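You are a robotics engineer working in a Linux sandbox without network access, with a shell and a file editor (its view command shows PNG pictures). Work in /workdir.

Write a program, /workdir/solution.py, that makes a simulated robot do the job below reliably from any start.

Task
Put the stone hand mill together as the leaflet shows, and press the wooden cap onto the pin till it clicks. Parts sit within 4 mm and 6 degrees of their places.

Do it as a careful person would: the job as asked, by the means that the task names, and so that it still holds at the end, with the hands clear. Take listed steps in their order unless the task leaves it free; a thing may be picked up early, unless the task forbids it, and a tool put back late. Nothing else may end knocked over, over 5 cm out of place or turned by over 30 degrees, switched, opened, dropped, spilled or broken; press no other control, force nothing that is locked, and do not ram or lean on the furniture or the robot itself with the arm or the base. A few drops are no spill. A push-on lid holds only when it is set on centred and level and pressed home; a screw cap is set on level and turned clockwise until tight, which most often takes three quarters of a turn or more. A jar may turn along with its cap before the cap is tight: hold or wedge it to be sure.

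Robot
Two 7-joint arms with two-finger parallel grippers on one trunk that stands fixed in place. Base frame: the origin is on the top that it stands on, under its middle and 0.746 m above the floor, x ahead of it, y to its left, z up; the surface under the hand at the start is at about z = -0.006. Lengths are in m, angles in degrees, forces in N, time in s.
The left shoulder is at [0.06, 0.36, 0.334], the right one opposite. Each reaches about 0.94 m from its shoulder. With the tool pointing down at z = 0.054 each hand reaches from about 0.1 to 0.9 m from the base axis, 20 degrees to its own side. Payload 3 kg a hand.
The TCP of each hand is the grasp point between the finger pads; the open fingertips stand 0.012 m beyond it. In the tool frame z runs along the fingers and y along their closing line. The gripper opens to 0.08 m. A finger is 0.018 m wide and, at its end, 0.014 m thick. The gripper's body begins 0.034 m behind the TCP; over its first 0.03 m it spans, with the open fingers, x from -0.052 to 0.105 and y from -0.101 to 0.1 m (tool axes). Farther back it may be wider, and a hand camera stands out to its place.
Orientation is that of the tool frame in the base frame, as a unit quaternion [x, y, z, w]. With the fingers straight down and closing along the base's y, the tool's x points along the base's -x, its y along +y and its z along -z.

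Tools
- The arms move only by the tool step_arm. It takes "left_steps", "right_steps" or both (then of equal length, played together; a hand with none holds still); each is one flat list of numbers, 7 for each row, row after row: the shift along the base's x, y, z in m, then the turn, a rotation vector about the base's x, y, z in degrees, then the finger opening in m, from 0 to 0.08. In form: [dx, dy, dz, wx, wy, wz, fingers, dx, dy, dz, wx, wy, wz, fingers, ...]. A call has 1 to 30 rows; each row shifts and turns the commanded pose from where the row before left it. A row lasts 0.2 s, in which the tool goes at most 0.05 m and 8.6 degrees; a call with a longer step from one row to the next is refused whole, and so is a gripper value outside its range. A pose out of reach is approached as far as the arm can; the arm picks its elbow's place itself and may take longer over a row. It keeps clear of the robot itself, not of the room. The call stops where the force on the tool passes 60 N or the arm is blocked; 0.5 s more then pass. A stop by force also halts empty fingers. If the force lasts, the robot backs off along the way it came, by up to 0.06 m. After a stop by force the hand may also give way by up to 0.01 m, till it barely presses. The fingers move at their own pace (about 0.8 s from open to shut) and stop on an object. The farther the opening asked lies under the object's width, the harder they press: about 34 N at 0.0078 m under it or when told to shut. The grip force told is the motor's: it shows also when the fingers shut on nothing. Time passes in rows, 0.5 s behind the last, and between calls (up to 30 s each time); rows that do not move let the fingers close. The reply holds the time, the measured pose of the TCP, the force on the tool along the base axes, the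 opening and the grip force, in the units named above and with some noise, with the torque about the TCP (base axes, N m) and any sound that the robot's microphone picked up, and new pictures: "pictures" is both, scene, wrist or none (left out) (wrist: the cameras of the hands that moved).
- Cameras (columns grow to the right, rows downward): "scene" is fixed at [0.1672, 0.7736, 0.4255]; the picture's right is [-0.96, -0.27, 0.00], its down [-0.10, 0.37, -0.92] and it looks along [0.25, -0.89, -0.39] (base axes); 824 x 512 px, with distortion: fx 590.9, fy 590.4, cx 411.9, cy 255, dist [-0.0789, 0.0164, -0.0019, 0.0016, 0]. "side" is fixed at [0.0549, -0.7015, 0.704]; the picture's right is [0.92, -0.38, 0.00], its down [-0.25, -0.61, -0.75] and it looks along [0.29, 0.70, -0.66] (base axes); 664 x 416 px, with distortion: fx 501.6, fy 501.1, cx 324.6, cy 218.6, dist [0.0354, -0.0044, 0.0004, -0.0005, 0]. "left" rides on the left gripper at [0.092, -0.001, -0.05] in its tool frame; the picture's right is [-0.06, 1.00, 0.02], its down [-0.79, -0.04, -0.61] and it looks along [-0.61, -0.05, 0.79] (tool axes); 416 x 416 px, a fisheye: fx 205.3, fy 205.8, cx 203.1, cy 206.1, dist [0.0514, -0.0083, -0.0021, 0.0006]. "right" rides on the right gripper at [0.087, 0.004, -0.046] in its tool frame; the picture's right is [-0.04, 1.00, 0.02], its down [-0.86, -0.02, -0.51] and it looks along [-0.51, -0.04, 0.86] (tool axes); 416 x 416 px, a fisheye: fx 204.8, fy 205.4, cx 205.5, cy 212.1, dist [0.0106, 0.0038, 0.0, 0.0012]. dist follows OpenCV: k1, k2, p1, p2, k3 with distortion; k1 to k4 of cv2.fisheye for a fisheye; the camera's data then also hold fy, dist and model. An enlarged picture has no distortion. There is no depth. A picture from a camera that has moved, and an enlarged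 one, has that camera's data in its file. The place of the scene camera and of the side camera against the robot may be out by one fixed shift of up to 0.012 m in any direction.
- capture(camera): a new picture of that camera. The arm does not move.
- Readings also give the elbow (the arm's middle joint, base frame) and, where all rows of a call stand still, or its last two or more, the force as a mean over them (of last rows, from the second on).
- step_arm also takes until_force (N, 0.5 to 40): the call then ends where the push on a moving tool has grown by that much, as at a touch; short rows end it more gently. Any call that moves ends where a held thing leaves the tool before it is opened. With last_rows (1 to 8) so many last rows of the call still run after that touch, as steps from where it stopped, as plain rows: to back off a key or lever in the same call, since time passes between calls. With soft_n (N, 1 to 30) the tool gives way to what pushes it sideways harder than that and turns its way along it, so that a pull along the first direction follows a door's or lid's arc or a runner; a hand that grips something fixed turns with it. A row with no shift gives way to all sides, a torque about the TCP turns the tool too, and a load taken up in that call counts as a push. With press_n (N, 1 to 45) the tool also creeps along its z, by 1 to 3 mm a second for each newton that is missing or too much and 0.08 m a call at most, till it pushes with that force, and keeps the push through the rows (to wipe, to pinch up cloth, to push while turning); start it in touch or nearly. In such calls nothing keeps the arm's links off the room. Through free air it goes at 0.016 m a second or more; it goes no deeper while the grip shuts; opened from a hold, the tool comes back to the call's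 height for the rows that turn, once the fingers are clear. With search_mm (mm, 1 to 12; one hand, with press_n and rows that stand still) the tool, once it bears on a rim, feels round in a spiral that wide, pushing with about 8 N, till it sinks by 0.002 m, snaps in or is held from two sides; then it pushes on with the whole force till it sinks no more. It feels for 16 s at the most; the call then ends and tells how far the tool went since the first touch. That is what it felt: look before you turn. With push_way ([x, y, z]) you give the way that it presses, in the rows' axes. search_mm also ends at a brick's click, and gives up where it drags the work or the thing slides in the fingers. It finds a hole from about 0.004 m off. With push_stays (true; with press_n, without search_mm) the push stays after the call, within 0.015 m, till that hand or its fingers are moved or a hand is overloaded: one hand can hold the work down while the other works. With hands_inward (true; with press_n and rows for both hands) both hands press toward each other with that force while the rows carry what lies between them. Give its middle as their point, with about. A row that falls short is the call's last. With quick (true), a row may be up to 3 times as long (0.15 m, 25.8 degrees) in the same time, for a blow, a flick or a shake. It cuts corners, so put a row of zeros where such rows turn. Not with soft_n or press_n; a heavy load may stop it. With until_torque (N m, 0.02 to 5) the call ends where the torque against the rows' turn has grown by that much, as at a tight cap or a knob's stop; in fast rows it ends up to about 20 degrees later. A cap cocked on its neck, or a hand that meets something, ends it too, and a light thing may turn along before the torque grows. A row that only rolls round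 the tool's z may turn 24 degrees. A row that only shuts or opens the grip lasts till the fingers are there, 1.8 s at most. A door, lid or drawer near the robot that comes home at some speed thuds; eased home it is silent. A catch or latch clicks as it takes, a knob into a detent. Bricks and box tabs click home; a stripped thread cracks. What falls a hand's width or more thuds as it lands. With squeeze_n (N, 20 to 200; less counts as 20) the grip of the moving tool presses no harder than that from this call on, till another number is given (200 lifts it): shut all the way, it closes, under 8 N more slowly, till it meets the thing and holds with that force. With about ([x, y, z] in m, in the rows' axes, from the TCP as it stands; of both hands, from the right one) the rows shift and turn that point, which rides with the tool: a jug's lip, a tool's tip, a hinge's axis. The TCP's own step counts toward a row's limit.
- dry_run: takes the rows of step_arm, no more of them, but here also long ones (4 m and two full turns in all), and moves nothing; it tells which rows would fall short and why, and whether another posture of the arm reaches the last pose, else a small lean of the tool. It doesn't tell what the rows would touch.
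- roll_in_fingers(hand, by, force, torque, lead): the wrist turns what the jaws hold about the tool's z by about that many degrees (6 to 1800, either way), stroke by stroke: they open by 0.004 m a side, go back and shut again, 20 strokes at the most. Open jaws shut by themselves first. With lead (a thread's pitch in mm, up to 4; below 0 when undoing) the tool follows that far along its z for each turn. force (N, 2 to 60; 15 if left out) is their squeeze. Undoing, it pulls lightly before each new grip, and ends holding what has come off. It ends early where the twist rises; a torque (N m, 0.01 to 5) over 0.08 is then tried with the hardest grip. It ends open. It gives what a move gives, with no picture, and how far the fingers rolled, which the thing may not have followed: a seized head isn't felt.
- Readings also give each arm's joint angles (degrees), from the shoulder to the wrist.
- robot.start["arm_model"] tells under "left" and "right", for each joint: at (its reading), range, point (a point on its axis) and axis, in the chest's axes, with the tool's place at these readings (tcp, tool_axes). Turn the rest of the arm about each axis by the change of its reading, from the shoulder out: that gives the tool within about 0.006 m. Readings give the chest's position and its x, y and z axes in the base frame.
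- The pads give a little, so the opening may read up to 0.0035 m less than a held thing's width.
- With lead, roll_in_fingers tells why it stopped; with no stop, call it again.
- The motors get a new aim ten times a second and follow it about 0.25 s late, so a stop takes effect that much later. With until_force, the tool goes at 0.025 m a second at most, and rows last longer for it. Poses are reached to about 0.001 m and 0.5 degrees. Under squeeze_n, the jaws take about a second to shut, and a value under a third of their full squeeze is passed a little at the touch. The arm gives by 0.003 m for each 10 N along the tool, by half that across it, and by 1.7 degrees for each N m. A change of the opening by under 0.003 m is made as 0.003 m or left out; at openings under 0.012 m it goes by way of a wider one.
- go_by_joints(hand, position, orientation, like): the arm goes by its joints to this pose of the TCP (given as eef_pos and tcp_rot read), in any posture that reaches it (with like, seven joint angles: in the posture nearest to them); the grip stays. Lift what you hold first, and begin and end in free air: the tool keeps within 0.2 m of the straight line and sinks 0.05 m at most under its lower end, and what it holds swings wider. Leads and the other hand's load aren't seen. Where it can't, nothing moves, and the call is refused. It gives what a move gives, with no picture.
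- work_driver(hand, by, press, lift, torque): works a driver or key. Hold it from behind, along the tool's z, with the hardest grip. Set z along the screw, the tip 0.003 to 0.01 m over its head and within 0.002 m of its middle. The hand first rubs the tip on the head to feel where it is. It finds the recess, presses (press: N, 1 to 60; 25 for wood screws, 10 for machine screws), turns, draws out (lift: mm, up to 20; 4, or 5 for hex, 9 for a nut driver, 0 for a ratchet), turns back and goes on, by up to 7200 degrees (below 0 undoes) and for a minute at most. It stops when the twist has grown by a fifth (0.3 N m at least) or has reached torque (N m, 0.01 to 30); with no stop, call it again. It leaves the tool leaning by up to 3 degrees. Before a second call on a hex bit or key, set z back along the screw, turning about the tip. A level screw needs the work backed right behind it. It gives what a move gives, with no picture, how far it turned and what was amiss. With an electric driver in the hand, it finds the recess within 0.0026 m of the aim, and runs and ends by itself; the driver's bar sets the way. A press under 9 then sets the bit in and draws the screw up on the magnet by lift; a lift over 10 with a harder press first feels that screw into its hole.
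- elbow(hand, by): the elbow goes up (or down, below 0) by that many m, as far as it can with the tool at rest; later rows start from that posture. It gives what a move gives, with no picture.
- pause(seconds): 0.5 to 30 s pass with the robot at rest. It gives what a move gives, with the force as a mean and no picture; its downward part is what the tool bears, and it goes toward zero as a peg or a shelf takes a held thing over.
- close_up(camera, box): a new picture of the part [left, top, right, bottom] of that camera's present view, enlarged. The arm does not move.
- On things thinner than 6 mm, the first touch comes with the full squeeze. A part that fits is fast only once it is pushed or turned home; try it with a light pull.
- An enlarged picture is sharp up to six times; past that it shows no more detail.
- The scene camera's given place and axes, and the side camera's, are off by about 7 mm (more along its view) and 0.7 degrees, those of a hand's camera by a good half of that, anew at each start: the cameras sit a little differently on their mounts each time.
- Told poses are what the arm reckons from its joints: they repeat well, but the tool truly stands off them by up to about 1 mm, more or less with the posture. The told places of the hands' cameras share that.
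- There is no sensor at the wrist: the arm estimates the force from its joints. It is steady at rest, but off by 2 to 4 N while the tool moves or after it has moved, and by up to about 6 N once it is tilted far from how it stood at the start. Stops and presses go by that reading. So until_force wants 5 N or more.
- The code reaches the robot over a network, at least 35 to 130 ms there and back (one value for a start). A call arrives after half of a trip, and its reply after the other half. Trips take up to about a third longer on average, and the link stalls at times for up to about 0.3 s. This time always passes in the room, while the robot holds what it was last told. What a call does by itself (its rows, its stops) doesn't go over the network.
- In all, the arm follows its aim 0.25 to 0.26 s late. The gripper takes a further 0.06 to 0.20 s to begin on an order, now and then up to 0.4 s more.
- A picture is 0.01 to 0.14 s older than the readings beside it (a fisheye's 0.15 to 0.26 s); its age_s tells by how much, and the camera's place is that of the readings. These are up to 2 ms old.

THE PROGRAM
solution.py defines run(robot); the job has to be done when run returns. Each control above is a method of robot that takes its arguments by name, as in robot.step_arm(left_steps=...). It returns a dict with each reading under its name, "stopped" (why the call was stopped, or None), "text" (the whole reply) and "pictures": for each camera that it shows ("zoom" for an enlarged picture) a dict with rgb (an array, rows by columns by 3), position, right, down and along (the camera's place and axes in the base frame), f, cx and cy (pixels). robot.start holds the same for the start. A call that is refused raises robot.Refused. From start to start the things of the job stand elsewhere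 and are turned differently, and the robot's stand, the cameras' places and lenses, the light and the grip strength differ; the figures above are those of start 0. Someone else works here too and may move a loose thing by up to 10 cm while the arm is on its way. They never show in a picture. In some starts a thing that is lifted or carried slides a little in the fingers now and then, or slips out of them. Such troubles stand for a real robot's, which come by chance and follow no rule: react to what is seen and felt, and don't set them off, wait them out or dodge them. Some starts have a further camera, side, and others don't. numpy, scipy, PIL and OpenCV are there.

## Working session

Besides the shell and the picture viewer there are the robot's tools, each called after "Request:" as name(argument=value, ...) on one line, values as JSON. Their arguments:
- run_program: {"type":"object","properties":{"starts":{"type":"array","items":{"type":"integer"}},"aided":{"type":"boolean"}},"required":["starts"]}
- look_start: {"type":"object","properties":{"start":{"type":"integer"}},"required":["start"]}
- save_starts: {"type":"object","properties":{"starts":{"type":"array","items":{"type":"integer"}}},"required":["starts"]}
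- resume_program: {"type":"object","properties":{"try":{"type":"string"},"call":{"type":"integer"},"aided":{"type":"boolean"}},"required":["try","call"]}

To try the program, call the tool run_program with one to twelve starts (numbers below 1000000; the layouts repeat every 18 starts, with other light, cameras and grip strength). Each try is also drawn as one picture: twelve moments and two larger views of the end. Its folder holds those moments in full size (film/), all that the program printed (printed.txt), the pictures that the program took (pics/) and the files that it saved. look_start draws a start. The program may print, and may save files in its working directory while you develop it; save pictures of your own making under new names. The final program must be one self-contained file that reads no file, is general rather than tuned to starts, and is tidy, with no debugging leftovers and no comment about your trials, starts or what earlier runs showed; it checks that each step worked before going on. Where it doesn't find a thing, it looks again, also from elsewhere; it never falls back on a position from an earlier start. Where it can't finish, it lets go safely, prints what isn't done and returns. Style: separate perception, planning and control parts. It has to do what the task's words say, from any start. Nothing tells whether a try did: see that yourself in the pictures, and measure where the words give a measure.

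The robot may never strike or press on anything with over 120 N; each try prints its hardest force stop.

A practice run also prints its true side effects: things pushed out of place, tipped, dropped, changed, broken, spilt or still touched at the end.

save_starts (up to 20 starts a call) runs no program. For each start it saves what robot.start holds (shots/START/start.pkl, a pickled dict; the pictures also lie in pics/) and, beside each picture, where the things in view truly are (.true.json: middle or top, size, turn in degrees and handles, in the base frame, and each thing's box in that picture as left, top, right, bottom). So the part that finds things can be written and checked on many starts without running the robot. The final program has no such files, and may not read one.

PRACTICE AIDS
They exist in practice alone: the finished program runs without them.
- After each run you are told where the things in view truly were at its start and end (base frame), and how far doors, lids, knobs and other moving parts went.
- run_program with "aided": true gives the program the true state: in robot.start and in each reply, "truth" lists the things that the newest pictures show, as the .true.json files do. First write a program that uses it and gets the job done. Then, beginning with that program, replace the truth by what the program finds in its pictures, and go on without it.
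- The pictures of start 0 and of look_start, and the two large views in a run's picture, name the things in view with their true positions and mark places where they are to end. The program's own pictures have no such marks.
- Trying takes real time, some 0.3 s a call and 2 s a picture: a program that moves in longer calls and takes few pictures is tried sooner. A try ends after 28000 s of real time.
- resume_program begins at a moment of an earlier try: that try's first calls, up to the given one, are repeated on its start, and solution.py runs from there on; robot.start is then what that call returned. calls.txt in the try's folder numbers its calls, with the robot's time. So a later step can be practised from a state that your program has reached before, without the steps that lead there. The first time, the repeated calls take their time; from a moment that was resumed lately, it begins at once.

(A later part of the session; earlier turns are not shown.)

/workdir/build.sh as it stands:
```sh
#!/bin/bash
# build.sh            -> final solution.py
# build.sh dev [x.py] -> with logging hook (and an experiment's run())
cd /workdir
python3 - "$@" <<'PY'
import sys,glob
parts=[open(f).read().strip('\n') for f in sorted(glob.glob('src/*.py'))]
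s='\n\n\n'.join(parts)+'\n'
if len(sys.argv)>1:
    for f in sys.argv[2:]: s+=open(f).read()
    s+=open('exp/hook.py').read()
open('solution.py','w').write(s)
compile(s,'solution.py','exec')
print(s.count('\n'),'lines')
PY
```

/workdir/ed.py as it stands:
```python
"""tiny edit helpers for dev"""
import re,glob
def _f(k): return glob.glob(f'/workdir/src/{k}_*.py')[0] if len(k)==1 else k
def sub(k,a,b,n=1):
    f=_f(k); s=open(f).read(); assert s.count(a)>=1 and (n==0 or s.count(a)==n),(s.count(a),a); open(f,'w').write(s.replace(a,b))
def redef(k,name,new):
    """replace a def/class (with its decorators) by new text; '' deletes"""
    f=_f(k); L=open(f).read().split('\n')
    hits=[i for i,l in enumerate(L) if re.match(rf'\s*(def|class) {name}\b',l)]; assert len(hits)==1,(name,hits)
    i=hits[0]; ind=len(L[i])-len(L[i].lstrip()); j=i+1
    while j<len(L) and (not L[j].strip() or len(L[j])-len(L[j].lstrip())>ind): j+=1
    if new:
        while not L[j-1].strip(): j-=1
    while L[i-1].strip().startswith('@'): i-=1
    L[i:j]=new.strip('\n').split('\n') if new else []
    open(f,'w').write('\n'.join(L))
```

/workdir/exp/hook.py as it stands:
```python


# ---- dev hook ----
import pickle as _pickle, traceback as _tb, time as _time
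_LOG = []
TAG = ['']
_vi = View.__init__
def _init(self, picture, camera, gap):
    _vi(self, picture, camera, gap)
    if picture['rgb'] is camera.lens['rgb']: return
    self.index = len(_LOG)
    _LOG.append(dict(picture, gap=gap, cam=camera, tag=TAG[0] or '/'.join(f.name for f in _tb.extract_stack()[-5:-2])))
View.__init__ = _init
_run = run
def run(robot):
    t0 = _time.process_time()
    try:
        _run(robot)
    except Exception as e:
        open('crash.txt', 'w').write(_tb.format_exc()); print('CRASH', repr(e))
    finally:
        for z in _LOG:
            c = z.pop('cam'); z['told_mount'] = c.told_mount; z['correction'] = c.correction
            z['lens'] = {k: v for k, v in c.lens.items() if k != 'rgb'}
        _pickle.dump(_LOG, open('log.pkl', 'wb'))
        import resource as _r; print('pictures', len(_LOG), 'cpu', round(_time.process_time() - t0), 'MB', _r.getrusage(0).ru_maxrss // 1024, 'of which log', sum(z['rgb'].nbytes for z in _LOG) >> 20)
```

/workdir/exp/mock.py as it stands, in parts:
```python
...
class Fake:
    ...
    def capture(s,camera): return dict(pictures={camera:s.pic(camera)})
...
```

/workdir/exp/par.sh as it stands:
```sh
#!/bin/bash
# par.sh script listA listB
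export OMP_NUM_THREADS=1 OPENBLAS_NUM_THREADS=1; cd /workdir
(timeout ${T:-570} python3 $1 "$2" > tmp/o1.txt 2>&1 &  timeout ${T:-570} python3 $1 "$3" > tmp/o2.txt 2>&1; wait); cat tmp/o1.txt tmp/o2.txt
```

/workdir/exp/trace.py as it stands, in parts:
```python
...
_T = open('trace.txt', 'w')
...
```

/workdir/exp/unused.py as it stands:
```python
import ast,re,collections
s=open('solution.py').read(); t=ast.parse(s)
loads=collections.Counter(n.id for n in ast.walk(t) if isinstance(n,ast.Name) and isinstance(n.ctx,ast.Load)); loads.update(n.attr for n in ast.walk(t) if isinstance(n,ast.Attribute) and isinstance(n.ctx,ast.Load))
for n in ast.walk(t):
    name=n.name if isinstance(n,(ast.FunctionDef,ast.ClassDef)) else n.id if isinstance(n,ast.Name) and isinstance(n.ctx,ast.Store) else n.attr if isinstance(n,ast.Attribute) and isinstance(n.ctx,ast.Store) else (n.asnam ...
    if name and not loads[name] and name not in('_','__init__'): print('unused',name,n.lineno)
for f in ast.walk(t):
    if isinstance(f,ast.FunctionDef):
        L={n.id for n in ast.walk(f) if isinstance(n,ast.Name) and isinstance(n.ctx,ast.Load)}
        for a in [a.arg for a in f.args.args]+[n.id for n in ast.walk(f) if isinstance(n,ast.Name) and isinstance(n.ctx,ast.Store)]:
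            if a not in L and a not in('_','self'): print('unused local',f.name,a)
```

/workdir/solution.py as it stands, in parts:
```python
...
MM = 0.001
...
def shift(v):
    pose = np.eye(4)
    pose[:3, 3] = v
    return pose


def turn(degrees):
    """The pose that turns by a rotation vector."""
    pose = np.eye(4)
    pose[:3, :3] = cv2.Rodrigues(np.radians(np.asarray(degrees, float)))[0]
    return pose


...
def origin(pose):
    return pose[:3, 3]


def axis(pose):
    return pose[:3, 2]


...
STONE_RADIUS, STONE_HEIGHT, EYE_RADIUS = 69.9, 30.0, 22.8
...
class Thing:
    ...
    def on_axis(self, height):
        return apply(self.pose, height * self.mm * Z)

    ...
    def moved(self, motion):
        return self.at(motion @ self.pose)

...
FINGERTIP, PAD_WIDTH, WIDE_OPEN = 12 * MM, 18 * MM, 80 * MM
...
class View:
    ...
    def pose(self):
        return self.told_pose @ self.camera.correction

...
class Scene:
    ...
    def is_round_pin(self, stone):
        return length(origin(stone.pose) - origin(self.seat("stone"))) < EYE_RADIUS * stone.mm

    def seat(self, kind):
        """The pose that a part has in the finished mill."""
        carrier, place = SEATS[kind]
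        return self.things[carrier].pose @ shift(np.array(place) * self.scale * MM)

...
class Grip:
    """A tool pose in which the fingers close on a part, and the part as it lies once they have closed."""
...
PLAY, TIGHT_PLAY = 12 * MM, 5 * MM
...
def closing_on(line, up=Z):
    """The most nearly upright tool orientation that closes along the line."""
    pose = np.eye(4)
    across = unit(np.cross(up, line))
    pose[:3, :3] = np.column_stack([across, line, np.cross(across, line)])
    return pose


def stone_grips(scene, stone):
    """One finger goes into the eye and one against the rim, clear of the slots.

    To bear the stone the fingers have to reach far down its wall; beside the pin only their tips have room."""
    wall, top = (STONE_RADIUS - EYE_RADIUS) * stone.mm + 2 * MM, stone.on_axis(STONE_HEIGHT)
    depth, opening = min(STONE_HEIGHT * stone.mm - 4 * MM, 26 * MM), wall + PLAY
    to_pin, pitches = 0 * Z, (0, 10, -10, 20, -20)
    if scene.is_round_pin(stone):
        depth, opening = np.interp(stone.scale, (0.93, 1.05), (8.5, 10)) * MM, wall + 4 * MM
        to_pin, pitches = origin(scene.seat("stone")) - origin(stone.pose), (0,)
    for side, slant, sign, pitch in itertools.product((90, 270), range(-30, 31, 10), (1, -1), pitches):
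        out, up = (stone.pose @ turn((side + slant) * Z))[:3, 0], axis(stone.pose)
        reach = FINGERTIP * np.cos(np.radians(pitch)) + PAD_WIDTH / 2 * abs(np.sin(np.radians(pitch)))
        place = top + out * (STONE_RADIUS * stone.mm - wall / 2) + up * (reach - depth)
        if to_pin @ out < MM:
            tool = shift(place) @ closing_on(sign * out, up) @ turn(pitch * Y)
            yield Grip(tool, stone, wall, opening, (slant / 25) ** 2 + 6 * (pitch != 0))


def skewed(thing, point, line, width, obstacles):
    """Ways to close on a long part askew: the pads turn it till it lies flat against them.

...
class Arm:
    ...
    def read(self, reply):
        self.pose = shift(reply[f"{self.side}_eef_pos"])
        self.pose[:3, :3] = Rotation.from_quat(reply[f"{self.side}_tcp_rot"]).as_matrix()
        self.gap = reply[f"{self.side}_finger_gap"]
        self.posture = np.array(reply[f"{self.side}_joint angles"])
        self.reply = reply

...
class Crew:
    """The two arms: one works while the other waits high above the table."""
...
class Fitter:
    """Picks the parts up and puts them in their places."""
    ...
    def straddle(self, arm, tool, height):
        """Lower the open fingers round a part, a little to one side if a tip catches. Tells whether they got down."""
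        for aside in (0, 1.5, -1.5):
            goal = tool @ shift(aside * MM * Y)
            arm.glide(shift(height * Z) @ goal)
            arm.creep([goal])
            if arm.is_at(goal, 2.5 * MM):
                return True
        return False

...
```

```bash
cd /workdir && ./build.sh; for s in 22 161 164; do echo == $s; awk '/choose Plan.*stone/{f=1} f' runs/060_start$s/trace.txt | grep -v " J \|refine" | cut -c1-190 | grep -v "F \[.*gap 79\|gap 80" | head -42; done
```

```text
2305 lines
== 22
[292s c197 p51]   choose Plan(right cost 9.4 grip 6.2 lean 20>20 final -> stone([278.5 119.5  63.8] y73 t0.0 q0.81)) 0.2s
[292s c197 p51] > carry_out Plan(right cost 9.4 grip 6.2 lean 20>20 final -> stone([278.5 119.5  63.8] y73 t0.0 q0.81))
[292s c197 p51] > grasp right stone([262.2 374.1  16.5] y72 t0.1 q0.81)
[299s c198 p51]     r  ask [0. 0. 0.] err [ 0.1  0.2 -0.1] z 584.0 F [-0.7 -1.2 -0.5] gap 60.8  head pan, tilt: [1.7, 68.2]
[310s c204 p51]     r  ask [ -0.1  -0.  -72.4] err [-0.3 -0.2 -0.5] z 57.5 F [-0.6 -2.1 -0.4] gap 60.8  head pan, tilt: [1.7, 68.2]
[310s c207 p52] > recheck stone([262.2 374.1  16.5] y72 t0.1 q0.81) base([278.5 119.5  19.9] y-2 t0.0 q0.76) leaflet([417.   88.7 123.3] y-2 t0.0 q0.56) board([306.  355.7  -4.3] y27 t0.0 q0
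[310s c207 p52]   track stone([261.8 373.9  16.3] y72 t0.1 q0.69) 0.3s
[310s c207 p52] > straddle right 0.038067781050889565
[313s c208 p52]     r  ask [-0.4 -0.3  0. ] err [ 0.2  0.2 -0. ] z 57.8 F [-0.2 -2.   0. ] gap 60.8  head pan, tilt: [1.7, 68.2]
[318s c209 p52]     r {'until_force': 8} ask [ -0.1  -0.1 -38.1] err [ 0.3  0.  -0.2] z 19.5 F [ 1.3 -1.4  1.6] gap 60.8  head pan, tilt: [1.7, 68.2]
[318s c211 p53] > recheck stone([261.8 373.9  16.3] y72 t0.1 q0.69) base([278.5 119.5  19.9] y-2 t0.0 q0.76) leaflet([417.   88.7 123.3] y-2 t0.0 q0.56) board([306.  355.7  -4.3] y27 t0.0 q0
[318s c211 p53]   track stone([262.4 375.1  16.3] y73 t0.1 q0.65) 0.2s
[321s c212 p53]     r  ask [0. 0. 0.] err [-0.  -0.1 -0.1] z 19.6 F [ 1.7 -1.2  1.8] gap 49.1  head pan, tilt: [1.7, 68.2]
[321s c212 p53] > lift right
[323s c213 p53]     r  ask [0. 0. 8.] err [ 0.5  0.  -3.9] z 23.7 F [  0.5  -0.1 -10.7] gap 49.1  head pan, tilt: [1.7, 68.2]
[324s c214 p53]     r  ask [-0.5 -0.   3.9] err [-0.6 -0.1  3.5] z 31.1 F [ -0.2  -1.1 -11.3] gap 49.1  head pan, tilt: [1.7, 68.2]
[325s c215 p53]     r  ask [ 0.  0. 22.] err [ 0.7 -0.7 -0.4] z 52.7 F [ -0.6  -2.4 -11.8] gap 49.1  head pan, tilt: [1.7, 68.2]
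[325s c215 p53] > sees_load right
[325s c217 p54]   find_held stone([262.4 375.3  50.4] y73 t0.9 q0.64) 1.8s
[325s c217 p54] > insert right stone([278.5 119.5  57.8] y73 t0.0 q0.81)
[331s c218 p54]     r  ask [ 0.5  0.1 81.4] err [ 0.5 -0.6 -0.2] z 134.1 F [  2.3  -3.1 -10.7] gap 49.1  head pan, tilt: [1.7, 68.2]
[336s c221 p54]     r  ask [ -1.2   1.2 -12. ] err [-1.7  2.1 -0.8] z 122.6 F [  1.9  -2.5 -11.1] gap 49.1  head pan, tilt: [1.7, 68.2]
[336s c221 p54] > sight right stone
[336s c224 p55] > recheck base([278.5 119.5  19.9] y-2 t0.0 q0.76) stone([285.8 104.2 119.3] y73 t0.5 q0.64) leaflet([417.   88.7 123.3] y-2 t0.0 q0.56) board([306.  355.7  -4.3] y27 t0.0 q0
[336s c224 p55]   track base([278.4 120.7  19.8] y-2 t0.0 q0.60) 0.4s
[336s c224 p55] > sees_load right
[336s c226 p56]   find_held stone([286.2 102.6 118.9] y73 t0.6 q0.66) 1.8s
[343s c227 p56]     r  ask [  1.4  12.  -11.2] err [ 0.6 -0.9 -0.9] z 110.5 F [  0.4  -1.2 -10.5] gap 49.1  head pan, tilt: [1.7, 68.2]
[349s c228 p56]     r {'until_force': 18} ask [ -0.2   0.3 -44.2] err [-0.1  0.1  0.6] z 67.5 F [ 0.7 -0.1 -6.1] gap 49.1  head pan, tilt: [1.7, 68.2]
[349s c228 p56] > release right
[351s c229 p56]     r  ask [ 0.9 -0.5  0. ] err [ 1.  -1.1 -0.8] z 66.3 F [ 0.9 -1.4 -0.2] gap 52.3  head pan, tilt: [1.7, 68.2]
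[353s c230 p56]     r  ask [ 0.  0. 12.] err [ 0.2 -0.5 -0.5] z 78.3 F [ 0.6 -2.3 -1. ] gap 52.3  head pan, tilt: [1.7, 68.2]
[354s c231 p56]     r  ask [ 0.   0.  28.5] err [ 0.  -0.7 -0.9] z 106.3 F [ 0.6 -1.6 -0.4] gap 52.3  head pan, tilt: [1.7, 68.2]
[354s c231 p56] > review
[370s c248 p62]   choose Plan(right cost 0.1 grip 0.0 lean 4>0 final -> stone([278.4 120.4  63.7] y70 t0.0 q0.78)) 0.1s
[370s c248 p62] > carry_out Plan(right cost 0.1 grip 0.0 lean 4>0 final -> stone([278.4 120.4  63.7] y70 t0.0 q0.78))
[370s c248 p62] > grasp right stone([289.4 115.9  62.6] y70 t4.5 q0.78)
[378s c249 p62]     r  ask [0. 0. 0.] err [-0.1  0.2  0.1] z 165.2 F [-1.4 -1.   1.4] gap 53.0  head pan, tilt: [1.7, 68.2]
[382s c251 p62]     r  ask [  0.   -0.1 -21.4] err [ 0.3  0.3 -0.4] z 109.5 F [-0.8 -1.4 -0.2] gap 53.0  head pan, tilt: [1.7, 68.2]
[382s c253 p63] > recheck stone([289.4 115.9  62.6] y70 t4.5 q0.78) base([278.4 120.4  19.8] y-2 t0.0 q0.68) leaflet([417.   88.7 123.3] y-2 t0.0 q0.56) board([306.  355.7  -4.3] y27 t0.0 q0
[382s c253 p63]   track stone([289.5 116.1  62.7] y71 t4.5 q0.75) 0.3s
[382s c253 p63] > straddle right 0.033212336138766424
== 161
[293s c205 p51]   choose Plan(right cost 8.9 grip 6.2 lean 20>20 final -> stone([ 280.1 -224.8   67.6] y-134 t0.0 q0.79)) 0.2s
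[293s c205 p51] > carry_out Plan(right cost 8.9 grip 6.2 lean 20>20 final -> stone([ 280.1 -224.8   67.6] y-134 t0.0 q0.79))
[293s c205 p51] > grasp right stone([265.   -5.3  20.2] y-156 t0.1 q0.79)
[300s c206 p51]     r  ask [0. 0. 0.] err [0.1 0.1 0.2] z 160.9 F [ 1.8 -0.3 -0.9] gap 60.5  
[304s c208 p51]     r  ask [  0.    0.1 -72.4] err [-0.4 -0.3 -0.3] z 61.5 F [ 2.4 -1.7 -1. ] gap 60.5  
[304s c210 p52] > recheck stone([265.   -5.3  20.2] y-156 t0.1 q0.79) base([ 280.1 -224.8   23.6] y1 t0.0 q0.74) leaflet([ 459.  -293.1  126.8] y0 t0.0 q0.51) rack([ 267.  -496.    -0.4] y-8
[304s c210 p52]   track stone([264.7  -6.2  20.2] y-155 t0.1 q0.76) 0.3s
[304s c210 p52] > straddle right 0.0380793457482963
[306s c211 p52]     r  ask [ 0.2 -0.6  0.1] err [ 0.6  0.  -0.1] z 61.6 F [ 2.2 -2.  -1.2] gap 60.5  
[311s c212 p52]     r {'until_force': 8} ask [ -0.2  -0.  -38. ] err [ 0.2  0.2 -0.3] z 23.3 F [ 1.7  0.3 -0.3] gap 60.5  
[311s c214 p53] > recheck stone([264.7  -6.2  20.2] y-155 t0.1 q0.76) base([ 280.1 -224.8   23.6] y1 t0.0 q0.74) leaflet([ 459.  -293.1  126.8] y0 t0.0 q0.51) rack([ 267.  -496.    -0.4] y-8
[311s c214 p53]   track stone([264.6  -6.2  20.1] y-155 t0.1 q0.76) 0.2s
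[315s c215 p53]     r  ask [0. 0. 0.] err [-0.  -0.3 -0.2] z 23.3 F [-0.1  0.9  1.7] gap 49.7  
[315s c215 p53] > lift right
[316s c216 p53]     r  ask [0. 0. 8.] err [-0.1 -0.2 -3. ] z 28.4 F [  1.3  -0.6 -12. ] gap 49.5  
[318s c217 p53]     r  ask [0.1 0.2 3. ] err [-0.  -0.3  2.5] z 33.9 F [  0.7   0.3 -11.2] gap 49.5  
[319s c218 p53]     r  ask [ 0.  0. 22.] err [0.5 0.3 0.4] z 56.3 F [  1.8   0.  -11.3] gap 49.5  
[319s c218 p53] > sees_load right
[319s c220 p54]   find_held stone([263.7  -6.9  53.2] y-154 t0.9 q0.74) 0.3s
[319s c220 p54] > insert right stone([ 280.1 -224.8   61.6] y-134 t0.0 q0.79)
[322s c221 p54]     r  ask [ 0.3  0.4 82.6] err [0.  0.3 0. ] z 138.7 F [  1.7  -0.9 -12.2] gap 49.5  
[325s c223 p54]     r  ask [ -0.1   0.  -10.6] err [0.2 0.2 0.3] z 128.1 F [  2.1   0.  -10.3] gap 49.5  
[325s c223 p54] > sight right stone
[325s c225 p55] > recheck base([ 280.1 -224.8   23.6] y1 t0.0 q0.74) stone([ 289.2 -218.2  124.4] y-135 t0.1 q0.74) leaflet([ 459.  -293.1  126.8] y0 t0.0 q0.51) rack([ 267.  -496.    -0.4] 
[325s c225 p55]   track base([ 280.3 -225.    23.6] y1 t0.0 q0.81) 0.4s
[325s c225 p55] > sees_load right
[325s c227 p56]   find_held stone([ 289.7 -218.1  124.9] y-134 t0.2 q0.75) 0.3s
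[329s c228 p56]     r  ask [ -0.5 -12.6 -12.4] err [-0.1 -0.6 -0.1] z 115.4 F [  2.    0.2 -10.9] gap 49.5  
[335s c229 p56]     r {'until_force': 18} ask [  0.    0.2 -44.5] err [ 0.5 -0.1  0. ] z 71.0 F [  1.   -0.8 -11.8] gap 49.5  
[335s c229 p56] > release right
[336s c230 p56]     r  ask [ 0.8 -0.6  0. ] err [-0.3 -0.2 -0.2] z 70.8 F [ 2.6 -0.3 -1.1] gap 52.8  
[338s c231 p56]     r  ask [ 0.  0. 12.] err [-0.2 -0.6 -0.3] z 82.6 F [ 1.1 -0.1 -1.4] gap 52.6  
[339s c232 p56]     r  ask [ 0.   0.  26.5] err [-0.   0.3 -0. ] z 109.3 F [ 1.  -1.3 -1.2] gap 52.6  
[339s c232 p56] > review
[354s c249 p62]   choose Plan(left cost 1.7 grip 0.2 lean 4>0 final -> stone([ 280.2 -224.8   67.6] y-134 t0.0 q0.73)) 0.1s
[354s c249 p62] > carry_out Plan(left cost 1.7 grip 0.2 lean 4>0 final -> stone([ 280.2 -224.8   67.6] y-134 t0.0 q0.73))
[354s c249 p62] > grasp left stone([ 290.9 -231.    66.6] y-134 t4.5 q0.73)
[363s c250 p62]     l  ask [0. 0. 0.] err [ 0.   0.  -0.1] z 583.9 F [-2.1  0.4  0.6] gap 53.0  
[373s c255 p62]     l  ask [  0.   -0.2 -21. ] err [-0.3 -0.1 -0.8] z 113.1 F [-1.1  0.6  1.6] gap 53.0  
[373s c258 p63] > recheck stone([ 290.9 -231.    66.6] y-134 t4.5 q0.73) base([ 280.2 -224.8   23.6] y-0 t0.0 q0.72) leaflet([ 459.  -293.1  126.8] y0 t0.0 q0.51) rack([ 267.  -496.    -0.4]
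[373s c258 p63]   track stone([ 291.5 -230.4   66.5] y-135 t4.5 q0.74) 0.3s
[373s c258 p63] > straddle left 0.03330359477953153
== 164
[286s c196 p51]   choose Plan(left cost 8.3 grip 6.2 lean 20>20 final -> stone([313.5  53.8  71.1] y-40 t0.0 q0.75)) 0.2s
[286s c196 p51] > carry_out Plan(left cost 8.3 grip 6.2 lean 20>20 final -> stone([313.5  53.8  71.1] y-40 t0.0 q0.75))
[286s c196 p51] > grasp left stone([347.8 383.2  19.2] y25 t0.0 q0.75)
[292s c197 p51]     l  ask [0. 0. 0.] err [-0.1  0.2 -0.2] z 170.9 F [-0.6 -1.5  0.1] gap 65.1  
[298s c200 p51]     l  ask [  0.1  -0.  -70.6] err [ 0.5  0.  -0.4] z 61.3 F [-1.1  0.4  1.2] gap 65.1  
[298s c202 p52] > recheck stone([347.8 383.2  19.2] y25 t0.0 q0.75) base([313.5  53.8  23.7] y5 t0.0 q0.77) leaflet([456.   53.3 129.2] y-8 t0.0 q0.52) board([333.  326.3  -2.7] y3 t0.0 q0.5
[298s c202 p52]   track stone([346.9 382.7  19.1] y25 t0.0 q0.77) 0.2s
[298s c202 p52] > straddle left 0.038074226601819645
[300s c203 p52]     l  ask [-0.9 -0.5  0.1] err [-0.8 -0.1 -0.3] z 61.4 F [-0.8  0.8  1.3] gap 65.1  
[305s c204 p52]     l {'until_force': 8} ask [  0.3   0.  -38. ] err [-0.3 -0.1 -0.7] z 22.9 F [-1.  -0.3  1.5] gap 65.1  
[305s c206 p53] > recheck stone([346.9 382.7  19.1] y25 t0.0 q0.77) base([313.5  53.8  23.7] y5 t0.0 q0.77) leaflet([456.   53.3 129.2] y-8 t0.0 q0.52) board([333.  326.3  -2.7] y3 t0.0 q0.5
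[305s c206 p53]   track stone([346.9 382.5  18.9] y25 t0.0 q0.74) 0.2s
[309s c207 p53]     l  ask [0. 0. 0.] err [ 0.1  0.  -0.6] z 22.8 F [-1.6 -3.3  1.2] gap 52.6  
[309s c207 p53] > lift left
[310s c208 p53]     l  ask [0. 0. 8.] err [-0.7  0.  -2.9] z 28.3 F [ -1.7  -0.2 -11.1] gap 52.6  
[311s c209 p53]     l  ask [ 0.7 -0.   2.9] err [0.4 0.3 2.9] z 34.1 F [ -2.3   0.2 -11.4] gap 52.6  
[313s c210 p53]     l  ask [ 0.  0. 22.] err [-0.2  0.  -0.3] z 55.8 F [ -1.    0.7 -11.9] gap 52.6  
[313s c210 p53] > sees_load left
[313s c213 p54]   find_held stone([345.7 381.1  52.6] y24 t1.3 q0.74) 0.2s
[313s c213 p54] > insert left stone([313.5  53.8  64.6] y-40 t0.0 q0.75)
[317s c214 p54]     l  ask [-0.3 -0.5 82.7] err [-0.1 -0.6  0.4] z 139.1 F [ -1.2  -0.1 -10. ] gap 52.6  
[322s c217 p54]     l  ask [ 0.1 -0.1 -2.8] err [0.2 0.4 0.7] z 136.1 F [-0.5  0.  -9.9] gap 52.6  
[322s c217 p54] > sight left stone
[322s c219 p55] > recheck base([313.5  53.8  23.7] y5 t0.0 q0.77) stone([321.8  48.8 131.7] y-40 t0.2 q0.74) leaflet([456.   53.3 129.2] y-8 t0.0 q0.52) board([333.  326.3  -2.7] y3 t0.0 q0.
[322s c219 p55]   track base([312.   53.8  23.7] y5 t0.0 q0.81) 0.4s
[322s c219 p55] > sees_load left
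[322s c221 p56]   find_held stone([321.7  48.7 131.5] y-40 t0.2 q0.75) 0.3s
[326s c222 p56]     l  ask [ -1.5  12.  -12. ] err [ 0.2 -0.1 -0.5] z 123.2 F [ 0.1 -1.  -9.9] gap 52.6  
[333s c223 p56]     l {'until_force': 18} ask [ -0.1   0.  -47.8] err [ 0.4 -0.   0.1] z 75.8 F [-0.6  0.4 -8. ] gap 52.6  
[333s c223 p56] > release left
[334s c224 p56]     l  ask [0.8 0.6 0. ] err [ 0.5 -0.2 -0.2] z 75.5 F [-1.3  0.5  1.3] gap 55.8  
[335s c225 p56]     l  ask [ 0.  0. 12.] err [ 0.   0.1 -0.1] z 87.6 F [-1.2  0.  -0.5] gap 55.8  
[337s c226 p56]     l  ask [ 0.   0.  26.9] err [-0.3  0.3 -0.2] z 114.3 F [-0.7  0.   0.3] gap 55.8  
[337s c226 p56] > review
[353s c244 p62]   choose Plan(left cost 0.2 grip 0.0 lean 5>0 final -> stone([313.4  53.9  71. ] y-40 t0.0 q0.75)) 0.1s
[353s c244 p62] > carry_out Plan(left cost 0.2 grip 0.0 lean 5>0 final -> stone([313.4  53.9  71. ] y-40 t0.0 q0.75))
[353s c244 p62] > grasp left stone([322.6  60.9  70.1] y-40 t4.5 q0.75)
[362s c245 p62]     l  ask [0. 0. 0.] err [-0.2  0.  -0.1] z 171.1 F [-1.6 -0.2  0.6] gap 56.6  
[366s c247 p62]     l  ask [ -0.2  -0.1 -14. ] err [ 0.1 -0.1  0.4] z 119.6 F [-0.5 -1.   1.4] gap 56.6  
[366s c249 p63] > recheck stone([322.6  60.9  70.1] y-40 t4.5 q0.75) base([313.4  53.9  23.7] y4 t0.0 q0.67) leaflet([456.   53.3 129.2] y-8 t0.0 q0.52) board([333.  326.3  -2.7] y3 t0.0 q0.
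[366s c249 p63]   track stone([321.5  61.6  70. ] y-41 t4.5 q0.73) 0.3s
[366s c249 p63] > straddle left 0.03470463324983894
```

```bash
cd /workdir && for s in 22 161 164; do echo == $s; awk '/> straddle/{n++} n>=3' runs/060_start$s/trace.txt | grep -v " J \|refine\|recheck" | sed 's/head pan.*\]//' | cut -c1-170 | head -14; done; awk 'length>120{print FILENAME":"FNR}' src/*.py; python3 exp/unused.py
```

```text
== 22
[382s c253 p63] > straddle right 0.033212336138766424
[385s c254 p63]     r  ask [0.1 0.2 0.2] err [ 0.1 -0.1 -0.2] z 109.7 F [-0.6 -1.3 -0.4] gap 53.0  
[389s c255 p63]     r {'until_force': 8} ask [ -0.    0.  -33.1] err [-0.2  0.2 -0.1] z 76.6 F [ 0.4 -0.4  0.9] gap 53.0  
[389s c257 p64]   track stone([289.9 116.2  62.7] y71 t4.5 q0.70) 0.3s
[392s c258 p64]     r  ask [0. 0. 0.] err [ 0.2  0.  -0.1] z 76.6 F [ 0.2 -0.7  1.1] gap 47.6  
[392s c258 p64] > centre_stone right stone([278.4 120.4  57.7] y70 t0.0 q0.78)
[397s c259 p64]     r {'until_force': 25} ask [-11.9   4.   -1.2] err [-1.4  0.5 -0.2] z 75.3 F [-3.1  1.2  1.3] gap 48.0  
[397s c259 p64] > release right
[398s c260 p64]     r  ask [ 0.9 -0.3  0. ] err [-0.2  0.4  0.2] z 75.6 F [-2.1  0.1  1.3] gap 51.9  
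[400s c261 p64]     r  ask [ 0.  0. 12.] err [ 1.2 -0.2 -0.1] z 87.4 F [ 0.3 -1.8  0.2] gap 51.9  
[401s c262 p64]     r  ask [ 0.  0. 20.] err [ 0.8 -0.6  0.2] z 107.7 F [-1.1 -0.4  0. ] gap 51.9  
[401s c262 p64] > review
[402s c263 p64]     r  ask [0. 0. 0.] err [ 0.5 -0.3  0.1] z 107.6 F [-1.  -0.3 -0.1] gap 79.6  
[404s c264 p64]     r  ask [ 0.1 -0.3 20.4] err [-0.1 -0.3  0.2] z 128.1 F [-0.7 -0.7  0.1] gap 79.6  
== 161
[373s c258 p63] > straddle left 0.03330359477953153
[377s c259 p63]     l  ask [0.5 0.2 0.2] err [-0.2 -0.1 -0. ] z 113.8 F [ 0.2 -0.2  1.9] gap 53.0  
[381s c260 p63]     l {'until_force': 8} ask [  0.1   0.  -33.3] err [-0.2 -0.3  0.1] z 80.6 F [-2.1  1.6  0.3] gap 53.2  
[381s c262 p64]   track stone([ 292.  -230.8   66.2] y-135 t4.5 q0.69) 0.3s
[384s c263 p64]     l  ask [0. 0. 0.] err [ 0.6 -0.4 -0. ] z 80.5 F [0.7 0.2 0.2] gap 48.4  
[384s c263 p64] > centre_stone left stone([ 280.2 -224.8   61.6] y-134 t0.0 q0.73)
[389s c264 p64]     l {'until_force': 25} ask [-11.5   6.4  -0.9] err [-1.  -0.2 -0.1] z 79.6 F [-3.7  3.6  0.6] gap 48.4  
[389s c264 p64] > release left
[390s c265 p64]     l  ask [ 0.8 -0.6  0. ] err [ 0.5 -0.2  0.2] z 79.8 F [-1.4 -0.1  0.6] gap 52.4  
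[392s c266 p64]     l  ask [ 0.  0. 12.] err [ 0.3 -0.1 -0.6] z 91.1 F [-2.2 -1.2  1.3] gap 52.4  
[393s c267 p64]     l  ask [ 0.  0. 20.] err [-0.1 -0.  -0.4] z 111.1 F [ 0.1 -0.2  1.2] gap 52.4  
[393s c267 p64] > review
[395s c268 p64]     l  ask [ 0.6  0.2 20.3] err [0.5 0.  0.4] z 132.1 F [-1.6 -0.5  1.4] gap 52.4  
== 164
[366s c249 p63] > straddle left 0.03470463324983894
[368s c250 p63]     l  ask [-1.   0.6 -0.2] err [-0.2 -0.3  0.1] z 119.2 F [ 0.1 -1.6  0.9] gap 56.6  
[373s c251 p63]     l {'until_force': 8} ask [  0.1   0.1 -34.7] err [-0.1 -0.1 -0.5] z 83.9 F [-0.8 -0.9  1.5] gap 56.6  
[373s c253 p64]   track stone([321.4  61.5  69.9] y-40 t4.5 q0.75) 0.3s
[376s c254 p64]     l  ask [0. 0. 0.] err [-0.6  0.3 -0.1] z 84.1 F [-0.8  0.7  1.4] gap 51.1  
[376s c254 p64] > centre_stone left stone([313.4  53.9  64.6] y-40 t0.0 q0.75)
[381s c255 p64]     l {'until_force': 25} ask [-9.  -7.6 -1.5] err [-0.7 -1.4  0.1] z 82.8 F [-3.5 -2.5 -0.3] gap 51.1  
[381s c255 p64] > release left
[382s c256 p64]     l  ask [0.6 0.8 0. ] err [-0.4 -1.1  0.8] z 83.5 F [-2.2 -3.1  1.3] gap 54.2  
[384s c257 p64]     l  ask [ 0.  0. 12.] err [ 0.4  0.5 -0.2] z 94.8 F [-1.  -1.5  0.7] gap 54.2  
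[385s c258 p64]     l  ask [ 0.  0. 20.] err [-0.1  0.3  0.1] z 115.0 F [-1.4 -1.6  0.2] gap 54.2  
[385s c258 p64] > review
[386s c259 p64]     l  ask [0. 0. 0.] err [-0.   0.2  0. ] z 115.0 F [-1.5 -1.8  0.2] gap 80.0  
[388s c260 p64]     l  ask [-0.1  0.4 14.9] err [-0.   0.1 -0. ] z 129.8 F [-1.7 -0.7 -1.2] gap 80.0  
unused run 2301
```

```bash
cd /workdir && cat > tmp/retry.py <<'E'

def run(robot):
    np.set_printoptions(suppress=True, precision=2)
    print([t for t in robot.start.get("truth", []) if "millstone" in str(t)])
    crew = Crew(robot); arm = crew.arms["left"]; arm.opening = arm.gap
    t = robot.capture(camera="left").get("truth")
    print({k: v for k, v in t.items() if "millstone" in k} if isinstance(t, dict) else [x for x in t if "millstone" in str(x)])
    print(origin(arm.pose) * 1e3, arm.pose[:3, :3].T)
    tool = shift(-0.0115 * Z) @ arm.pose
    print(Fitter(crew).straddle(arm, tool, 0.033), origin(arm.pose) * 1e3)
    _T.close(); print(open("trace.txt").read())
E
./build.sh dev exp/trace.py tmp/retry.py; tail -30 solution.py | head -5
```

```text
2413 lines
    print(origin(arm.pose) * 1e3, arm.pose[:3, :3].T)
    tool = shift(-0.0115 * Z) @ arm.pose
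    print(Fitter(crew).straddle(arm, tool, 0.033), origin(arm.pose) * 1e3)
    _T.close(); print(open("trace.txt").read())
```

Request:
resume_program(try="057_start161", call=306, aided=true)

```text
start 161: the program ran to its end; ended at 488 s after 9 calls; force stops 0; side effects: the hand isn't clear of mill pin; picture: runs/061_start161/film.png
truly, at the start (base frame, m): stone mill base middle [0.28, -0.225, 0.024], turned -115.0 degrees; steel pivot pin middle [0.309, -0.447, 0.037], turned -67.0 degrees; upper millstone middle [0.265, -0.006, 0.02], turned -155.0 degrees; wooden bridge middle [0.131, -0.567, 0.004], turned 137.0 degrees; wooden mill handle middle [0.374, -0.412, 0.041], turned -32.0 degrees; wooden pin cap middle [0.271, -0.552, 0.016], turned -45.0 degrees; beech socket board middle [0.268, -0.496, 0.007], turned -86.0 degrees; hand mill leaflet middle [0.558, -0.29, 0.127], turned -90.0 degrees; square beech board middle [0.285, -0.004, 0.0], turned -97.0 degrees
truly, at the end (base frame, m): stone mill base middle [0.28, -0.225, 0.024], turned -115.0 degrees; steel pivot pin middle [0.28, -0.225, 0.061], turned -22.0 degrees; upper millstone middle [0.268, -0.225, 0.066], turned 90.0 degrees; wooden bridge middle [0.131, -0.567, 0.004], turned 137.0 degrees; wooden mill handle middle [0.374, -0.412, 0.041], turned -32.0 degrees; wooden pin cap middle [0.271, -0.552, 0.016], turned -45.0 degrees; square beech board middle [0.285, -0.004, 0.0], turned -97.0 degrees; beech socket board middle [0.268, -0.496, 0.007], turned -86.0 degrees; hand mill leaflet middle [0.558, -0.29, 0.127], turned -90.0 degrees
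[{'name': 'upper millstone', 'centre': [0.268, -0.225, 0.066], 'size': [0.139, 0.139, 0.03], 'yaw': 90.0, 'tilt': 5, 'foot_top_z': [0.046, 0.087]}]
[{'name': 'upper millstone', 'centre': [0.268, -0.225, 0.066], 'size': [0.139, 0.139, 0.03], 'yaw': 90.0, 'tilt': 5, 'foot_top_z': [0.046, 0.087]}]
[ 225.  -209.1   90.6] [[ 0.35  0.94  0.02]
 [ 0.93 -0.35  0.07]
 [ 0.08 -0.   -1.  ]]
True [ 223.5 -208.8   78.4]
[0s c2 p-1] > straddle left 0.033
[473s c3 p-1]     l  ask [ 0.   0.  21.5] err [-0.4  0.3  0.1] z 112.2 F [ 1.  1. -1.] gap 52.1  
[477s c4 p-1]     l {'until_force': 8} ask [  0.14  -0.1  -33.03] err [-0.2  0.3 11.5] z 90.6 F [-1.7  2.9 -0.9] gap 52.1  stopped in row 16 (left hand): force
[478s c5 p-1]     l  ask [ 1.6  -0.83 21.61] err [-0.3   0.03 -0.01] z 112.2 F [ 0.2  1.  -1.7] gap 52.1  
[482s c6 p-1]     l {'until_force': 8} ask [  0.1   -0.01 -33.  ] err [ 0.   -0.17 11.79] z 91.0 F [-0.3  1.4  0.8] gap 52.1  stopped in row 16 (left hand): force
[483s c7 p-1]     l  ask [-2.8   1.23 20.99] err [ 0.5  -0.13 -0.09] z 111.9 F [-0.9  0.9  0. ] gap 52.1  
[488s c8 p-1]     l {'until_force': 8} ask [ -0.17   0.04 -32.97] err [-0.1  -0.23 -0.59] z 78.4 F [-1.3  0.2  1.9] gap 52.1  

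pictures 0 cpu 0 MB 99 of which log 0
```

```bash
cd /workdir && cat > tmp/e4.py <<'E'
exec(open('ed.py').read())
redef('d','stone_grips','''
def stone_grips(scene, stone):
    """One finger goes into the eye and one against the rim, clear of the slots.

    To bear the stone the fingers have to reach far down its wall. Beside the pin only their tips have room,
    and they keep a little outward, since the stone leans that way while it rests on the boss."""
    wall, up = (STONE_RADIUS - EYE_RADIUS) * stone.mm + 2 * MM, axis(stone.pose)
    depth, opening = min(STONE_HEIGHT * stone.mm - 4 * MM, 26 * MM), wall + PLAY
    to_pin, outward, pitches = 0 * Z, 0, (0, 10, -10, 20, -20)
    if scene.is_round_pin(stone):
        depth, opening = np.interp(stone.scale, (0.93, 1.05), (8.5, 10)) * MM, wall + TIGHT_PLAY
        to_pin, outward, pitches = origin(scene.seat("stone")) - origin(stone.pose), MM, (0,)
    for side, slant, sign, pitch in itertools.product((90, 270), range(-30, 31, 10), (1, -1), pitches):
        out = (stone.pose @ turn((side + slant) * Z))[:3, 0]
        held = stone.moved(shift(outward * out))
        reach = FINGERTIP * np.cos(np.radians(pitch)) + PAD_WIDTH / 2 * abs(np.sin(np.radians(pitch)))
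        place = held.on_axis(STONE_HEIGHT) + out * (STONE_RADIUS * stone.mm - wall / 2) + up * (reach - depth)
        if to_pin @ out < MM:
            tool = shift(place) @ closing_on(sign * out, up) @ turn(pitch * Y)
            yield Grip(tool, held, wall, opening, (slant / 25) ** 2 + 6 * (pitch != 0))
''')
sub('f','for aside in (0, 1.5, -1.5):','for aside in (0, 2, -2):')
E
python3 tmp/e4.py; ./build.sh; awk 'length>120{print FILENAME":"FNR}' src/*.py; python3 exp/unused.py; exp/par.sh exp/mock.py "[0,4]" "[17,7]" | cut -c1-200; rm -rf tmp/src_v12; cp -r src tmp/src_v12; cp solution.py tmp/final_v12.py; tail -8 solution.py
```

```text
2307 lines
unused run 2303
0 pL(12:1.0) sR(12:0.4) sR bR(25:0.8,1.0) cR(0:1.0) hL(12:1.0) | The mill is assembled. | [] 107p 296c 10s
4 pR(12:1.0) sR(12:0.4) sR bR(25:0.7,1.0) cL(12:1.0) hL(12:1.0) | The mill is assembled. | [] 107p 296c 16s
17 pR(12:1.0) sL(12:0.4) sL bR bL(25:0.8,1.0) cR(12:1.0) hL(0:1.0) | The mill is assembled. | [] 114p 347c 21s
7 pL(12:1.0) sR(12:0.4) sR bL bR bL(25:0.8,1.0) cL(0:1.0) hL(12:1.0) | The mill is assembled. | ['r edge@raise_hands', 'r edge@find_base/park'] 121p 366c 44s
            print("The mill is assembled.")


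def run(robot):
    job = Job(robot)
    job.assemble()
    job.withdraw()
    job.report()
```

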